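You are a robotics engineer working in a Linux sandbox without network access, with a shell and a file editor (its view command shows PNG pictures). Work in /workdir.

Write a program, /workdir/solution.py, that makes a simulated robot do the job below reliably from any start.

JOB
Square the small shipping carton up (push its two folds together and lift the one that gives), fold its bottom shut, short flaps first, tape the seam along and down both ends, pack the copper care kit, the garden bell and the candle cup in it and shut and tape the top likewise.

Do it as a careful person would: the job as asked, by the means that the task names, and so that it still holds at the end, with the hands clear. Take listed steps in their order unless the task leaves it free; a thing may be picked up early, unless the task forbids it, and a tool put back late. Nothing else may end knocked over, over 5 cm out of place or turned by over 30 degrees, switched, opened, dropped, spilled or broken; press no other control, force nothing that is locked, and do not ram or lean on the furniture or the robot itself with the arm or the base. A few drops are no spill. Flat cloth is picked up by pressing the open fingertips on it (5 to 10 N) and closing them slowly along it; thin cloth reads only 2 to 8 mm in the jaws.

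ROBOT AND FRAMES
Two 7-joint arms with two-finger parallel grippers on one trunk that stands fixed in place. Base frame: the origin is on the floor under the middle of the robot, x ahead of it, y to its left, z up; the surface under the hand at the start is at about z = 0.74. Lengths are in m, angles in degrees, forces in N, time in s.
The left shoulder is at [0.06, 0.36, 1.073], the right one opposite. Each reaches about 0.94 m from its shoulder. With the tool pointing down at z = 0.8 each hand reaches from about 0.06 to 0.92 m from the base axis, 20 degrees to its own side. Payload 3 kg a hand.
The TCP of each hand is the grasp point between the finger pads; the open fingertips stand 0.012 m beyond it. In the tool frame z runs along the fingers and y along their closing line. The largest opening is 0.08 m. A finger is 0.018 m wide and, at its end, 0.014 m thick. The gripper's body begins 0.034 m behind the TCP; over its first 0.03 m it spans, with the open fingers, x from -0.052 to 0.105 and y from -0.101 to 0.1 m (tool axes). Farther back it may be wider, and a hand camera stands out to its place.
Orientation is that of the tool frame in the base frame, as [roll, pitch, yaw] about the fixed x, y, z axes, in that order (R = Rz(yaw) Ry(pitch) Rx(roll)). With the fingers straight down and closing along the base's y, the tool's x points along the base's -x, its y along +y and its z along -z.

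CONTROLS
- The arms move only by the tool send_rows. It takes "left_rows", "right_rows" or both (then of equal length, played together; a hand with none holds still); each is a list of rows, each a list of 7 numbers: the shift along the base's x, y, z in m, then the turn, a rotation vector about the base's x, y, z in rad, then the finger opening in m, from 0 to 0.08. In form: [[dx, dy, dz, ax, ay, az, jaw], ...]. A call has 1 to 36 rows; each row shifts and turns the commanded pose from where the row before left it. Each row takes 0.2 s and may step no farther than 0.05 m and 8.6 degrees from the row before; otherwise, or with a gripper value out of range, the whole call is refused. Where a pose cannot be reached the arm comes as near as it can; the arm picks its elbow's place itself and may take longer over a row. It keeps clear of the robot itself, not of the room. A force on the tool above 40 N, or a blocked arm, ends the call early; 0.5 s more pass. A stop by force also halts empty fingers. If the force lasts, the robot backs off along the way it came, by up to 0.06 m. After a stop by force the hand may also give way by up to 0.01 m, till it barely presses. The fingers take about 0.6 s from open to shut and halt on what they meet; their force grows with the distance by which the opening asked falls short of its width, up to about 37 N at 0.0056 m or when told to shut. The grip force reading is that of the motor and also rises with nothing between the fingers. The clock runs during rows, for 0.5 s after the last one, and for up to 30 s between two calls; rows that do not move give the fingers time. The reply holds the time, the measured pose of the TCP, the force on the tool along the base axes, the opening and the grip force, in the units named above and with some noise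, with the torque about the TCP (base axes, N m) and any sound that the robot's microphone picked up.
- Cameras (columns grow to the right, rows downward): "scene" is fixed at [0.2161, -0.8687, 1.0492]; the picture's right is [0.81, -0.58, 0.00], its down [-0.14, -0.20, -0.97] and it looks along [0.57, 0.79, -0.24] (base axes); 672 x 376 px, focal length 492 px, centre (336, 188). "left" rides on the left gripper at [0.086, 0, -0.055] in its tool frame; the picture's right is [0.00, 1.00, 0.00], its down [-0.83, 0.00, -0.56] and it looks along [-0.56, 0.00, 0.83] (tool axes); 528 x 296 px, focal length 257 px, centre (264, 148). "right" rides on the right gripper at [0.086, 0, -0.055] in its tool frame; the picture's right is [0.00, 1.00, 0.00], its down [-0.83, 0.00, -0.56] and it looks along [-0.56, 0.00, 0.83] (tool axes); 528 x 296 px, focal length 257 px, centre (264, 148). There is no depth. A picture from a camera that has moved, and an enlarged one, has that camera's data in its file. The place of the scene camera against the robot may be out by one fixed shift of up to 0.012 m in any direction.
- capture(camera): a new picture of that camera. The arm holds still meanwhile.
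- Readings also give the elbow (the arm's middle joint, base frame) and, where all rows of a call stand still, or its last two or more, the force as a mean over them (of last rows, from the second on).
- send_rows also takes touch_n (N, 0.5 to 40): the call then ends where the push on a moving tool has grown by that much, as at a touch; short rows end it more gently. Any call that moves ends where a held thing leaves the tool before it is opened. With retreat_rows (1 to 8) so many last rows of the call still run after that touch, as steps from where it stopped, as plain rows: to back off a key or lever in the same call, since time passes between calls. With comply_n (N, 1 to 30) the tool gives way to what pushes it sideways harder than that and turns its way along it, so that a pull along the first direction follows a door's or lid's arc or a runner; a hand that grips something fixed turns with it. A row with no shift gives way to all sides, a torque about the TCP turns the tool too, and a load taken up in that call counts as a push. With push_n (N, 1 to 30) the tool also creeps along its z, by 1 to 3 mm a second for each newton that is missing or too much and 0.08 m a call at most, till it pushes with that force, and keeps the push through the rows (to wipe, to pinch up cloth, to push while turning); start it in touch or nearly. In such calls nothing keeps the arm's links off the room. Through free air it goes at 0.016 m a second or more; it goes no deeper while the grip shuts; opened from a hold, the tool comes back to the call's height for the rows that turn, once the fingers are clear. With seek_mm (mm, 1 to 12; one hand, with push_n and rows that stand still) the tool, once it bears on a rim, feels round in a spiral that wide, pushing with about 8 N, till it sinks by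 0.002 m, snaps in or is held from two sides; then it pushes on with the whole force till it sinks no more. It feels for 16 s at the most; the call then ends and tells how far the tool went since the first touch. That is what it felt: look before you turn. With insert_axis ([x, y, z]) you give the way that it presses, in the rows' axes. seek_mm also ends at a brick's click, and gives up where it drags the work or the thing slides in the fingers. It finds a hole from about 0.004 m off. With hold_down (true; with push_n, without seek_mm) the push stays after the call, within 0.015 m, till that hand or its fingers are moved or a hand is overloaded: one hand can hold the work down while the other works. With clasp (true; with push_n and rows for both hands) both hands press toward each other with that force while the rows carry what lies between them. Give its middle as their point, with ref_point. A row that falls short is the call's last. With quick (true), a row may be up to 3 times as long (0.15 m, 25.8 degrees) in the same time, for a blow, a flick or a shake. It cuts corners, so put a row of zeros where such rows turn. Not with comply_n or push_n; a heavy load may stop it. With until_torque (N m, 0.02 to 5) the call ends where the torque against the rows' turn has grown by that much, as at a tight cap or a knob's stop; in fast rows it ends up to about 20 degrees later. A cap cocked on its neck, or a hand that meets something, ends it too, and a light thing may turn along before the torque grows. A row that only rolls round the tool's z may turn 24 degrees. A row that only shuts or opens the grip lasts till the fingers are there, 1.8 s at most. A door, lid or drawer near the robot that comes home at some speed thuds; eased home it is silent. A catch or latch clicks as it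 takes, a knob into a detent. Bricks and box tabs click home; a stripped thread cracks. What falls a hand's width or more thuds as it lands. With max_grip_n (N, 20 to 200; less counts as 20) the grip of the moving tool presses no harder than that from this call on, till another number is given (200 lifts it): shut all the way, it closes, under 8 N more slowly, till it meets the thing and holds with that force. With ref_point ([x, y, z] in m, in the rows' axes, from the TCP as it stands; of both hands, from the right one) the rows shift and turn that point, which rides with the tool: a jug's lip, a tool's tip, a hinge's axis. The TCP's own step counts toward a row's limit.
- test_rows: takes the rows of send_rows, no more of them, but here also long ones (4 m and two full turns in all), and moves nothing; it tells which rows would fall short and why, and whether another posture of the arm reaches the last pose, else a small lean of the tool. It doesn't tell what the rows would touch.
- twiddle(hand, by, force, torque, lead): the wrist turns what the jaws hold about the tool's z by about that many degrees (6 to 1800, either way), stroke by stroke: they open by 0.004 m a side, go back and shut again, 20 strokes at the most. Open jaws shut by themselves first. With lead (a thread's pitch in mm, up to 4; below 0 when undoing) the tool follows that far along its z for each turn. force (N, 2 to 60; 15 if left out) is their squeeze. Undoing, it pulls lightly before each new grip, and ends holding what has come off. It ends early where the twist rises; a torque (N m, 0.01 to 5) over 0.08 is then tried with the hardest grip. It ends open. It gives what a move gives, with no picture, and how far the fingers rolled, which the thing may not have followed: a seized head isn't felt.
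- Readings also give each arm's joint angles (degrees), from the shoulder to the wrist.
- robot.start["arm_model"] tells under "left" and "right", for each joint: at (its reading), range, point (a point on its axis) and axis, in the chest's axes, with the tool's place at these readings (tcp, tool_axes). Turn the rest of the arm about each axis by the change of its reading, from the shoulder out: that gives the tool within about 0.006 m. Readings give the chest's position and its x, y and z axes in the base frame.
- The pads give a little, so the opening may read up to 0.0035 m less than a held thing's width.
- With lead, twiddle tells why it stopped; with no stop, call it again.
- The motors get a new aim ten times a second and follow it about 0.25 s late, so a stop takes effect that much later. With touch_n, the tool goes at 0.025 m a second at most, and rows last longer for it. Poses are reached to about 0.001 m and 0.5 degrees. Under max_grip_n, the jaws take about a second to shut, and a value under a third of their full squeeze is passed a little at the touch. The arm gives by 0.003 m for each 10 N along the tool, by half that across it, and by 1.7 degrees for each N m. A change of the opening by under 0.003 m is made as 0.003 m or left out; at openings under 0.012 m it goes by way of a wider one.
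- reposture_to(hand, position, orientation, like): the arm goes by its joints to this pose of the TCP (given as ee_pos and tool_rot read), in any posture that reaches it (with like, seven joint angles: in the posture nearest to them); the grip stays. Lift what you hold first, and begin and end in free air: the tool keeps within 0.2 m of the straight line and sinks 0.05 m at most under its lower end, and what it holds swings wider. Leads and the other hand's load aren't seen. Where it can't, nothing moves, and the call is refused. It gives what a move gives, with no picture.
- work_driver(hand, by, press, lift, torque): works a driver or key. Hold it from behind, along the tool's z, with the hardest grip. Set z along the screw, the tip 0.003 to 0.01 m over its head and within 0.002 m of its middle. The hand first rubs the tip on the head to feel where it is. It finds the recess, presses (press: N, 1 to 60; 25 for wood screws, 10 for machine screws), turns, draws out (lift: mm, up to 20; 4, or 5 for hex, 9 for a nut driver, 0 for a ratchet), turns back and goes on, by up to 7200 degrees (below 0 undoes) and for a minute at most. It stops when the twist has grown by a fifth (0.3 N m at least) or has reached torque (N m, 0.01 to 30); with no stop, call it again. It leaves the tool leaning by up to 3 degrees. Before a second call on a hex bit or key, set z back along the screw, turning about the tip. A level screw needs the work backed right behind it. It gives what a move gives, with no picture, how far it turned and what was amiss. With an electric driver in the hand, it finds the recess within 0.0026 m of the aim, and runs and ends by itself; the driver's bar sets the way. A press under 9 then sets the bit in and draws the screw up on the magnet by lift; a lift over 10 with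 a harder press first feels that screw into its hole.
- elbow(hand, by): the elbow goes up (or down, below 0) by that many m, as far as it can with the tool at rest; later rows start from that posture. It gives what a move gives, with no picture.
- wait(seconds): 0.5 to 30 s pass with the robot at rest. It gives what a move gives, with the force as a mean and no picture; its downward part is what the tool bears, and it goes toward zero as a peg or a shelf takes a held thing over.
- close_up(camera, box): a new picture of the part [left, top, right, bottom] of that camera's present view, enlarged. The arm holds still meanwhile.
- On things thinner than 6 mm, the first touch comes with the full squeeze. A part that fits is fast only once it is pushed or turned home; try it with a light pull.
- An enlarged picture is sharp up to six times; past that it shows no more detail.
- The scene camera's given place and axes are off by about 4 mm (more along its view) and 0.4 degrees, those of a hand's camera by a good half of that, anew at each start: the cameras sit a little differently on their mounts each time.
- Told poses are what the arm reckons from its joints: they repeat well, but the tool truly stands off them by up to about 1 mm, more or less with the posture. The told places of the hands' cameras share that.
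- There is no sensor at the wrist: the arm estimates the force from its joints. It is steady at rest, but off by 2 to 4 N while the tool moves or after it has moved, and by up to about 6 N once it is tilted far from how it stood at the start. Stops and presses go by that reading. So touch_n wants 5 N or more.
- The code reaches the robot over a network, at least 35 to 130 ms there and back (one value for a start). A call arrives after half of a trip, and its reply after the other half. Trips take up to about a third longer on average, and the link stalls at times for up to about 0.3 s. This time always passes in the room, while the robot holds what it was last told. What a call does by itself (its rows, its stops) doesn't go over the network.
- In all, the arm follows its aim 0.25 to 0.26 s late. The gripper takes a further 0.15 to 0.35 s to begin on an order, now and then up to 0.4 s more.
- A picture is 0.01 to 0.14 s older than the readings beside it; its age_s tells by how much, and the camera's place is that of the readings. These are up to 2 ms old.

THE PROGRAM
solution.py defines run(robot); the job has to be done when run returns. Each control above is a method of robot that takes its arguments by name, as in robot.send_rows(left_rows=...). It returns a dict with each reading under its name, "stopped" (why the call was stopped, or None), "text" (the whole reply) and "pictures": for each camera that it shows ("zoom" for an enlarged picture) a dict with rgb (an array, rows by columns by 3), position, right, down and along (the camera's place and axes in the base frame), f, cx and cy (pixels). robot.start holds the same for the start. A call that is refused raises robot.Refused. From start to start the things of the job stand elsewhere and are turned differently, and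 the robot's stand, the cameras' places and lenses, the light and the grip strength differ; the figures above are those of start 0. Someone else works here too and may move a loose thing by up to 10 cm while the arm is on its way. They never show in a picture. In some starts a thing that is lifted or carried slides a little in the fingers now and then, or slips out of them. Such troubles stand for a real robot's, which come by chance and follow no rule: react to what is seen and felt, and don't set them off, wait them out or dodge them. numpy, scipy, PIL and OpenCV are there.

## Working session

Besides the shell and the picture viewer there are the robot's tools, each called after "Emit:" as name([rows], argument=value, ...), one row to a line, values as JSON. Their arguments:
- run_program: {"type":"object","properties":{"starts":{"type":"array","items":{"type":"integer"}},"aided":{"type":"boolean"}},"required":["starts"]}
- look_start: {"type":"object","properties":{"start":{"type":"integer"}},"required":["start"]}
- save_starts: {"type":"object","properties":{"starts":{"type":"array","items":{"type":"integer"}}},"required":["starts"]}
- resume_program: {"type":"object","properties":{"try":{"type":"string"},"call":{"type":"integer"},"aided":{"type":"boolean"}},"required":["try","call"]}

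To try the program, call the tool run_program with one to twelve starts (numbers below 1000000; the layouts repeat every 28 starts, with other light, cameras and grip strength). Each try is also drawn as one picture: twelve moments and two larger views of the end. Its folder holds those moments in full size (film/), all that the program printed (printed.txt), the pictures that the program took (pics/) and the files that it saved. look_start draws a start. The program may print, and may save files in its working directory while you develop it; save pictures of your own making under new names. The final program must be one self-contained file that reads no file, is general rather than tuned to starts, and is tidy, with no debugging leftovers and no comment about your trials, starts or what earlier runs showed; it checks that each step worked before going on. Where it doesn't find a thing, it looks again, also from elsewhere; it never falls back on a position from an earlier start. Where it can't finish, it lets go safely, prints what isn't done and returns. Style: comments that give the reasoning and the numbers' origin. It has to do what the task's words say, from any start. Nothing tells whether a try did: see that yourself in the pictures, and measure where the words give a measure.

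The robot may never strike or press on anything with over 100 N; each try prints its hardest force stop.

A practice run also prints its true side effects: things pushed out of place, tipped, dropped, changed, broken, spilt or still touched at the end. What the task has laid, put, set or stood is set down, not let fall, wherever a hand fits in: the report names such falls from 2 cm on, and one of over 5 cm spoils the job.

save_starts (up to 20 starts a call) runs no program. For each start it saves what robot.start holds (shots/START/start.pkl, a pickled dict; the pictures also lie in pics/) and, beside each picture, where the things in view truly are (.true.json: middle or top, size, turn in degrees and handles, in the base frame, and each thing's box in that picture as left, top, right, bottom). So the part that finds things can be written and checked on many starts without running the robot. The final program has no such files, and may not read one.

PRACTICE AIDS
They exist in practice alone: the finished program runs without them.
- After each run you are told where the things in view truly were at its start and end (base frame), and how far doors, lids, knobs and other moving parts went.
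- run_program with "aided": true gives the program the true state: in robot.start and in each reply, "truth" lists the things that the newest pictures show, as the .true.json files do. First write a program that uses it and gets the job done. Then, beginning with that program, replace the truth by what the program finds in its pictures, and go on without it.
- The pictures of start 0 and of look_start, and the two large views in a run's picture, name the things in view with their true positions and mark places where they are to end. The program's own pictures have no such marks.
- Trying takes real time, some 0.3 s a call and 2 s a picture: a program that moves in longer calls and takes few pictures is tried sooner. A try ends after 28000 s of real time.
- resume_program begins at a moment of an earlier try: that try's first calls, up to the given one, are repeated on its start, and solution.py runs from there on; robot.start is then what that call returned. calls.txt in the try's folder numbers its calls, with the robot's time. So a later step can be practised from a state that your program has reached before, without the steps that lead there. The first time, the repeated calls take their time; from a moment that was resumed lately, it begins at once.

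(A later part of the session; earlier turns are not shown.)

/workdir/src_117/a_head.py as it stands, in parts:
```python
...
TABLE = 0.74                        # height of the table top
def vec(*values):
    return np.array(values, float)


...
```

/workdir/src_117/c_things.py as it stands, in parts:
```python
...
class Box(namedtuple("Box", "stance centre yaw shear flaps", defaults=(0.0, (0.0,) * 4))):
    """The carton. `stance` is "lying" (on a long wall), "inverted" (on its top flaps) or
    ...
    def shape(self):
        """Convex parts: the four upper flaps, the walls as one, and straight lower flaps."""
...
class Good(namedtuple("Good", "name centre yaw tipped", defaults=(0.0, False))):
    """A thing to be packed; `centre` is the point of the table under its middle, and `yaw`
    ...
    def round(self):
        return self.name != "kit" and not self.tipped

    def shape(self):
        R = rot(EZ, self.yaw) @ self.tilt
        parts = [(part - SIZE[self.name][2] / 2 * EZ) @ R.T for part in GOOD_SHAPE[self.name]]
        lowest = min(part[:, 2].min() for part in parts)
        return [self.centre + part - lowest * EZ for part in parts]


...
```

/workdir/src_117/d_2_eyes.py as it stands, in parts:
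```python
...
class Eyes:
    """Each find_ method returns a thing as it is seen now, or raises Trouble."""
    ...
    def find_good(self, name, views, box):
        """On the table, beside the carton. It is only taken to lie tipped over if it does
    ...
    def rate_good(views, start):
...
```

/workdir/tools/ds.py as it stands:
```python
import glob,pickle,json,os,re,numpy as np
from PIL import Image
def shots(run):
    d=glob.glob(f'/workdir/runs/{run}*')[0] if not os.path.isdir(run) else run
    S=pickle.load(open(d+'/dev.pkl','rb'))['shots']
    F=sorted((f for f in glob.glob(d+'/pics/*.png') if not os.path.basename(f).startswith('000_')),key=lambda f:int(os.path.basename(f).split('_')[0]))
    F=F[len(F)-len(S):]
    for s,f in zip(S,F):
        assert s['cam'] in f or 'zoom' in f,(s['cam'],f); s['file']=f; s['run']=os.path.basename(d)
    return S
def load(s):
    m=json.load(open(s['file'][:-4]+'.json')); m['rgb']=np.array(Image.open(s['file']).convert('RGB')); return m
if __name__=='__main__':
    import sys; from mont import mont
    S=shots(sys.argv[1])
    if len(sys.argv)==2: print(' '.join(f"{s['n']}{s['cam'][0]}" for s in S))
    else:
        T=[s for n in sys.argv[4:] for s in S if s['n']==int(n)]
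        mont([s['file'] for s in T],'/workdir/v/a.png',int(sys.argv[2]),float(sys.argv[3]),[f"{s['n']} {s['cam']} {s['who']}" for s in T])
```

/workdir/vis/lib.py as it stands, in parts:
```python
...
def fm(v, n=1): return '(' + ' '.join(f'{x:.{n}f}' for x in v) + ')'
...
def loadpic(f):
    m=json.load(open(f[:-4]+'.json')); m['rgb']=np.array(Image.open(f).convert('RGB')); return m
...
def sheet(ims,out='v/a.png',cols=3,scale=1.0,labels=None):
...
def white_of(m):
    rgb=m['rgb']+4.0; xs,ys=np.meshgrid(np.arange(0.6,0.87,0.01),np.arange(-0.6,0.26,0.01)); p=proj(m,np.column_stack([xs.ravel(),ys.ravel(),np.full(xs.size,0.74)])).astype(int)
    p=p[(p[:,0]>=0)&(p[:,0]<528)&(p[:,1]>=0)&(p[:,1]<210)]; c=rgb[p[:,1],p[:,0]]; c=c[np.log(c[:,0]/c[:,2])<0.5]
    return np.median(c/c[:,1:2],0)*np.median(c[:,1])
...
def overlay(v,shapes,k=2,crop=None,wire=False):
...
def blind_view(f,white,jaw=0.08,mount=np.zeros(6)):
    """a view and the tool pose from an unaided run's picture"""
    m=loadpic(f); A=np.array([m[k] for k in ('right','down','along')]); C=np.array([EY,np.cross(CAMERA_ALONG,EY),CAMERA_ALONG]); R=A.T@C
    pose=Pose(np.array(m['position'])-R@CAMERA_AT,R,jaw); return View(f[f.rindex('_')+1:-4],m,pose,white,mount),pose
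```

View /workdir/v/a.png

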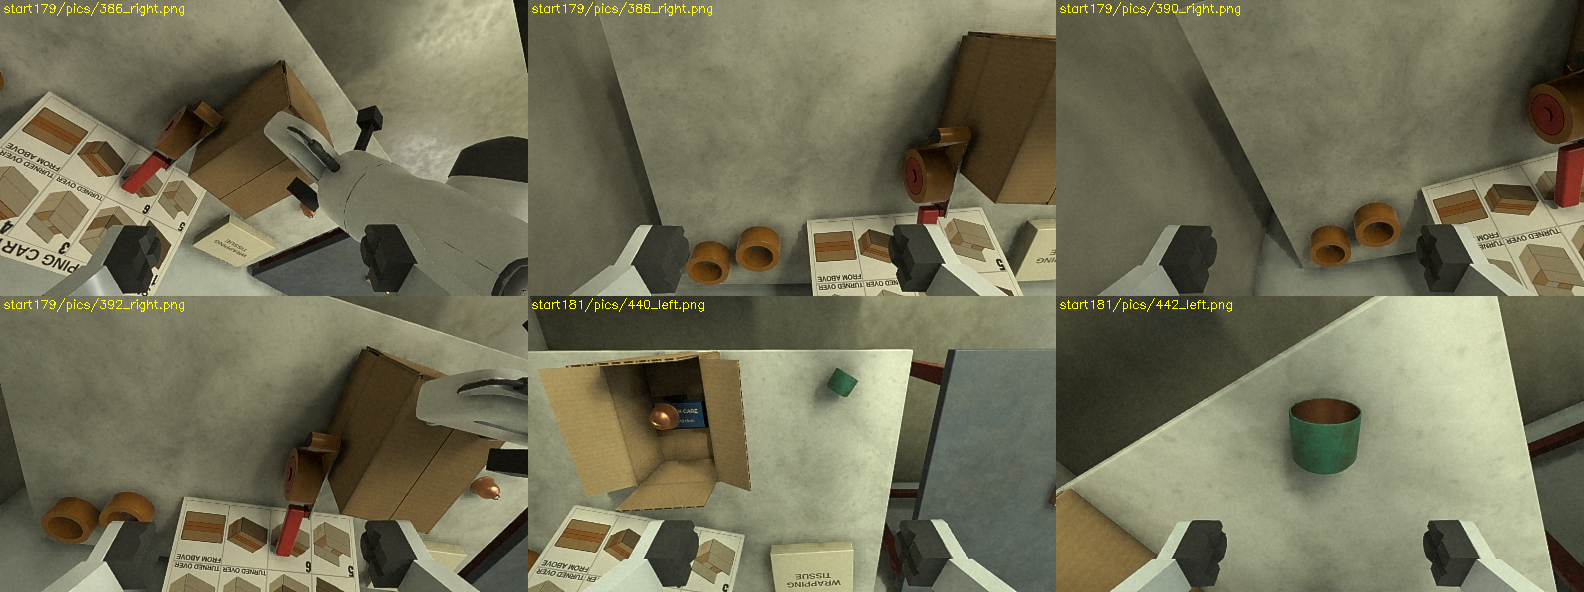

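```bash
cd /workdir && cat > vis/q181.py <<'E'
exec(open('vis/lib.py').read())
fs=sorted(glob.glob('runs/118_start181/pics/*_left.png'))
first=loadpic(fs[1]); white=white_of(first)
E=Eyes(None,None); box=Box('upright',vec(0.679,-0.099,TABLE),1.0,-2.6,(0,0,-60,-60))
ims=[];lab=[]
for f in fs[-24:]:
    v,p=blind_view(f,white)
    try: g=E.find_good('cup',[v],box); print(f[-12:],fm(p.p,3),fm(g.centre,3),round(g.yaw),g.tipped,round(E.met,2))
    except Trouble as e: print(f[-12:],fm(p.p,3),e)
E
python3 vis/q181.py
```

```text
356_left.png (0.609 0.120 1.195) (0.663 0.189 0.740) 0 False 0.93
358_left.png (0.663 0.186 0.877) (0.662 0.186 0.740) 0 False 0.83
361_left.png (0.665 0.186 0.777) (0.662 0.185 0.740) 0 False 0.68
371_left.png (0.535 0.071 1.200) the cup is not in sight
374_left.png (0.610 0.120 1.196) (0.617 0.216 0.740) 150 True 1.0
376_left.png (0.617 0.212 0.866) (0.620 0.213 0.740) 0 False 0.62
381_left.png (0.536 0.072 1.200) the cup is not in sight
384_left.png (0.610 0.121 1.196) (0.617 0.216 0.740) -30 True 0.97
386_left.png (0.619 0.210 0.877) (0.615 0.212 0.740) -29 True 0.79
392_left.png (0.535 0.071 1.200) the cup is not in sight
395_left.png (0.610 0.120 1.196) (0.617 0.216 0.740) 150 True 1.0
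397_left.png (0.617 0.212 0.866) (0.620 0.213 0.740) 0 False 0.58
402_left.png (0.536 0.071 1.200) the cup is not in sight
405_left.png (0.609 0.120 1.196) (0.617 0.216 0.740) -30 True 0.97
407_left.png (0.619 0.211 0.878) (0.615 0.213 0.740) -29 True 0.82
415_left.png (0.536 0.071 1.201) the cup is not in sight
418_left.png (0.609 0.120 1.196) (0.617 0.216 0.740) -30 True 0.97
420_left.png (0.616 0.211 0.865) (0.620 0.213 0.740) 0 False 0.62
425_left.png (0.535 0.072 1.200) the cup is not in sight
428_left.png (0.610 0.121 1.196) (0.617 0.216 0.740) 150 True 1.0
430_left.png (0.619 0.211 0.878) (0.615 0.213 0.740) -29 True 0.79
436_left.png (0.536 0.071 1.200) the cup is not in sight
440_left.png (0.610 0.120 1.195) (0.617 0.215 0.740) 151 True 1.0
442_left.png (0.616 0.212 0.866) (0.621 0.213 0.740) 0 False 0.62
```

```bash
cd /workdir && cat > vis/q181.py <<'E'
exec(open('vis/lib.py').read())
fs=sorted(glob.glob('runs/118_start181/pics/*_left.png'))
first=loadpic(fs[1]); white=white_of(first)
E=Eyes(None,None); box=Box('upright',vec(0.679,-0.099,TABLE),1.0,-2.6,(0,0,-60,-60))
ims=[];lab=[]
for n in (374,376,384,386,397,407,420):
    v,p=blind_view(f'runs/118_start181/pics/{n}_left.png',white)
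    place=vec(0.619,0.212,TABLE)
    R=[(E.rate_good([v],Good('cup',place,y,t))) for t,y in [(False,0)]+[(True,y) for y in range(0,360,60)]]
    print(n,[(round(g.yaw),round(r,2)) for g,r in R])
    if n in (376,386,420):
        for g,r in (R[0],max(R[1:],key=lambda e:e[1])): ims.append(overlay(v,{'green or brown':g.shape()},3,(400,400))); lab.append(f'{n} {g.tipped} {r:.2f}')
sheet(ims,cols=3,labels=lab)
E
python3 vis/q181.py
```

```text
374 [(0, 0.71), (-30, 0.97), (61, 0.71), (150, 1.0), (150, 1.0), (240, 0.71), (330, 0.97)]
376 [(0, 0.62), (-30, 0.72), (55, 0.37), (150, 0.66), (150, 0.66), (244, 0.22), (330, 0.72)]
384 [(0, 0.68), (-30, 0.97), (58, 0.74), (150, 0.97), (150, 0.97), (241, 0.71), (330, 0.97)]
386 [(0, 0.34), (-29, 0.79), (61, 0.68), (151, 0.73), (151, 0.73), (239, 0.62), (331, 0.79)]
397 [(0, 0.58), (-30, 0.76), (61, 0.23), (150, 0.67), (150, 0.67), (247, 0.39), (330, 0.76)]
407 [(0, 0.34), (-29, 0.82), (61, 0.68), (151, 0.79), (151, 0.79), (239, 0.66), (331, 0.82)]
420 [(0, 0.62), (-31, 0.73), (47, 0.35), (151, 0.67), (151, 0.67), (240, 0.37), (329, 0.73)]
```

View /workdir/v/a.png

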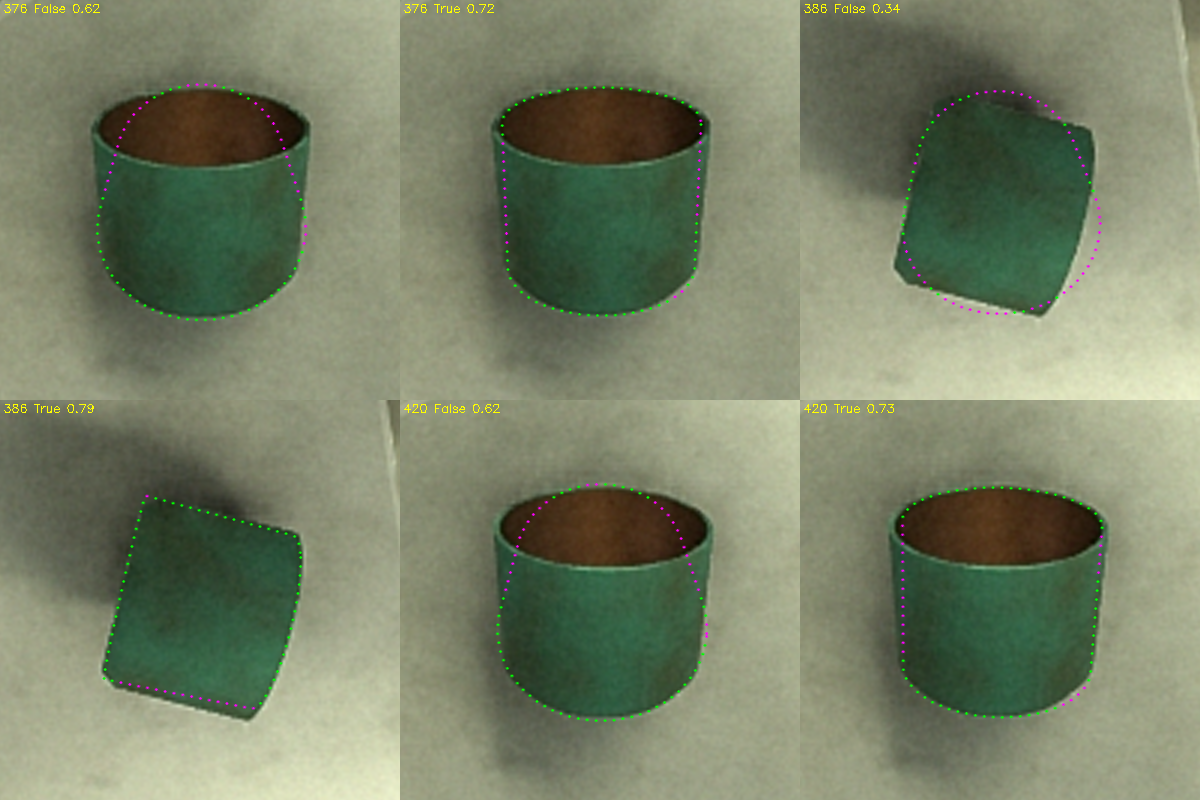

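```bash
cd /workdir && wc -l src/*.py && cat src/e_1_plan.py
```

```text
    81 src/a_head.py
   170 src/b_arms.py
   151 src/c_things.py
   196 src/d_1_views.py
   342 src/d_2_eyes.py
   140 src/dev.py
   151 src/e_1_plan.py
   129 src/e_1b_roller.py
   833 src/e_2_job.py
  2193 total


# ---------------------------------------------------------------------------------------
# Places, and the planning of grasps
# ---------------------------------------------------------------------------------------
# The box stands here: within both arms' reach, with room to turn it over in front of the
# leaflet, and where the right wrist can follow the tape gun down both of its ends.
WORK = vec(0.68, -0.10, TABLE)
# The hands rest where their cameras see the box from the front left and the front right.
REST = {hand: view_pose(WORK + 0.12 * EZ, -50 * SIDE[hand], 39, 0.5) for hand in HANDS}
REST_JOINTS = {"left": (8, -5, 22, 106, 3, 74, -21), "right": (2, -17, 6, 118, 5, 75, -43)}
# Views of each hand's half of the table. The later ones are for what the first one misses.
LOOKOUTS = {
    "left": [view_pose(vec(x, y, TABLE), turn, slant, 0.57) for x, y, turn, slant in
             ((0.75, 0.12, 0, 22), (0.82, 0.26, 0, 30), (0.80, -0.02, -25, 30), (0.62, 0.12, -40, 15))],
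    "right": [view_pose(vec(x, y, TABLE), turn, slant, 0.55) for x, y, turn, slant in
              ((0.79, -0.48, 0, 27), (0.82, -0.64, -15, 32), (0.80, -0.30, 15, 30), (0.62, -0.48, 30, 15))]}
LEFT_ASIDE = Pose(vec(0.5, 0.48, 1.15), DOWN)      # out of the right arm's way
OVER_ALL = 1.06     # a TCP this high clears the highest flap, 0.26 m over the table

# How the goods are held for packing and where they go. All three are stacked in the 70 mm
# strip that the top's short flaps do not sweep: the kit across the bottom, the bell and
# the cup on it. The hand only fits into the box with its bar along the seam and its camera
# over a long wall, and the leans lift the camera over that wall.
# ahead, up: the TCP from the good's foot; across, height: the TCP in the box.
Packing = namedtuple("Packing", "ahead up lean box_lean across height")
PACKING = {"kit": Packing(0.028, 0.030, 18, 30, -0.030, 0.052),
           "bell": Packing(0.0, 0.024, 28, 28, -0.033, 0.061),
           "cup": Packing(0.0, 0.038, 6, 6, 0.022, 0.075)}
# The goods wait in a row, with room for a finger between them; by preference in this
# order, which has the tallest one farthest from the left wrist.
SLOTS = {"kit": 0.60, "cup": 0.69, "bell": 0.78}
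NEAR = 0.72         # this far from its shoulder a hand still takes things in any direction

Obstacle = namedtuple("Obstacle", "centre yaw size round")


def block_points(low, high):
    axes = [np.linspace(a, b, 2 + int((b - a) / 0.015)) for a, b in zip(low, high)]
    return np.stack(np.meshgrid(*axes), -1).reshape(-1, 3)


# The open hand in its tool frame: fingers, bar, motor and camera.
HAND_POINTS = np.vstack([
    block_points((-0.009, 0.036, -0.034), (0.009, 0.054, 0.012)),
    block_points((-0.009, -0.054, -0.034), (0.009, -0.036, 0.012)),
    block_points((-0.024, -0.101, -0.064), (0.024, 0.101, -0.034)),
    block_points((-0.052, -0.03, -0.1), (-0.03, 0.03, -0.06)),
    block_points((0.074, -0.02, -0.086), (0.113, 0.02, -0.047))])


def distance_to(points, thing):
    """How far points are beside or above a thing on the table (negative: inside it)."""
    local = (points - thing.centre) @ rot(EZ, thing.yaw)
    if thing.round:
        beside = np.hypot(local[:, 0], local[:, 1]) - thing.size[0] / 2
    else:
        beside = (np.abs(local[:, :2]) - vec(*thing.size[:2]) / 2).max(axis=1)
    return np.maximum(beside, local[:, 2] - thing.size[2])


def clearance(pose, obstacles):
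    """The least distance between the open hand and the obstacles or, for all but the
    fingers, the table. The leaflet leans back from x = 0.91, or from behind the good."""
    points = HAND_POINTS @ pose.R.T + pose.p
    body = points[HAND_POINTS[:, 2] < -0.033]
    behind = max(0.91, pose.p[0] + 0.06) + 0.3 * (body[:, 2] - TABLE) - body[:, 0]
    return min([body[:, 2].min() - TABLE, behind.min()] + [distance_to(points, o).min() for o in obstacles])


def outward(hand, p):
    """The level way from a shoulder to a point."""
    return at_height(p - SHOULDER[hand], 0)


def stretch(hand, pose):
    """From the shoulder to the wrist, which is 0.207 m behind the TCP and 0.088 m off the
    tool's axis. The arm model allows 0.72 m."""
    to_shoulder = SHOULDER[hand] - (pose.p - 0.207 * pose.R[:, 2])
    axial = to_shoulder @ pose.R[:, 2]
    return np.hypot(axial, np.linalg.norm(to_shoulder - axial * pose.R[:, 2]) - 0.088)


def raised(hand, pose, height):
    """The pose lifted to at least this height, and drawn in as far as the arm needs there."""
    pose = Pose(at_height(pose.p, max(pose.p[2], height)), pose.R)
    while stretch(hand, pose) > 0.69:
        pose = pose._replace(p=pose.p + 0.01 * unit(SHOULDER[hand] - pose.p))
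    return pose


def strain(hand, pose):
    """0 where an arm reaches a pose with ease, 1 near its limits (from the arm model): its
    length; the ends of the last joint; and the end of the one before it, which lets the
    fingers lean outward by 30 degrees at 0.55 m and by 45 degrees at 0.65 m."""
    twist = SIDE[hand] * swing_twist(hand, pose.R)[1]
    out = outward(hand, pose.p)
    bend = np.degrees(np.arcsin(unit(out) @ pose.R[:, 2])) - 150 * (np.linalg.norm(out) - 0.55)
    return max(0.0, (stretch(hand, pose) - 0.64) / 0.055,
               (twist - 75) / 25, (-190 - twist) / 30, (bend - 20) / 10)


def footprint(thing):
    corners = np.array([(x, y, 0) for x in (-0.5, 0, 0.5) for y in (-0.5, 0, 0.5)]) * thing.size
    return corners @ rot(EZ, thing.yaw).T + thing.centre


def room_around(good, obstacles):
    return min([0.05] + [distance_to(footprint(good), obstacle).min() for obstacle in obstacles])


def grasps(hand, good, ahead, up, leans, obstacles):
    """Ways to take a good, the best first, as (pose, toward, lean)."""
    rated = []
    for toward in np.arange(-180, 180, 15) if good.round else (good.yaw, good.yaw + 180):
        for lean in leans:
            pose = Pose(good.centre + ahead * heading(toward) + up * EZ, leaning(toward, lean), OPEN)
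            room = clearance(pose, obstacles)
            load = max(strain(hand, pose), strain(hand, pose._replace(p=pose.p + 0.1 * EZ)))
            if room > 0.003 and load < 1.5:
                cost = load + max(0.0, 0.02 - room) / 0.01 + abs(lean) / 100
                rated.append((cost + abs(wrap(toward + 90)) / 1000, pose, toward, lean))
    return [entry[1:] for entry in sorted(rated, key=lambda entry: entry[0])]


def transfers(hand, good, places, obstacles):
    """Ways to bring a good to one of the places, the best first, as (grasp, goal).
    A good at the very end of the reach is taken with the tips of the fingers: by 16 mm of
    it, or a round one by 9 mm. With less, the kit would swing down and the bell squirt out."""
    def goals(grasp, toward, lean):
        turns = (0, -30, 30, -60, 60, -90, 90) if good.round else (wrap(-90 - toward), wrap(90 - toward))
        for place in places:
            for turn in sorted(turns, key=abs):
                p = place.centre + rot(EZ, turn) @ (grasp.p - good.centre)
                goal = Pose(p, leaning(toward + turn, lean))
                if strain(hand, goal) < 0.9 and clearance(goal, obstacles) > 0.008:
                    yield grasp, goal
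                    break

    ways = grasps(hand, good, 0.0, 0.024, (0, 10, 20, 30, 40), obstacles)[:8]
    for depth in (0.016, 0.009) if good.round else (0.016,):
        ways += grasps(hand, good, depth - good.size[0] / 2, packing(good).up, (45,), obstacles)[:3]
    for way in ways:
        yield from islice(goals(*way), 5)


def packing(good):
    """A cup that lies on its side has to be held lower, by its widest part."""
    how = PACKING[good.name]
    lower = 0.012 if good.tipped and good.name == "cup" else 0.0
    return how._replace(up=how.up - lower, height=how.height - lower)
```

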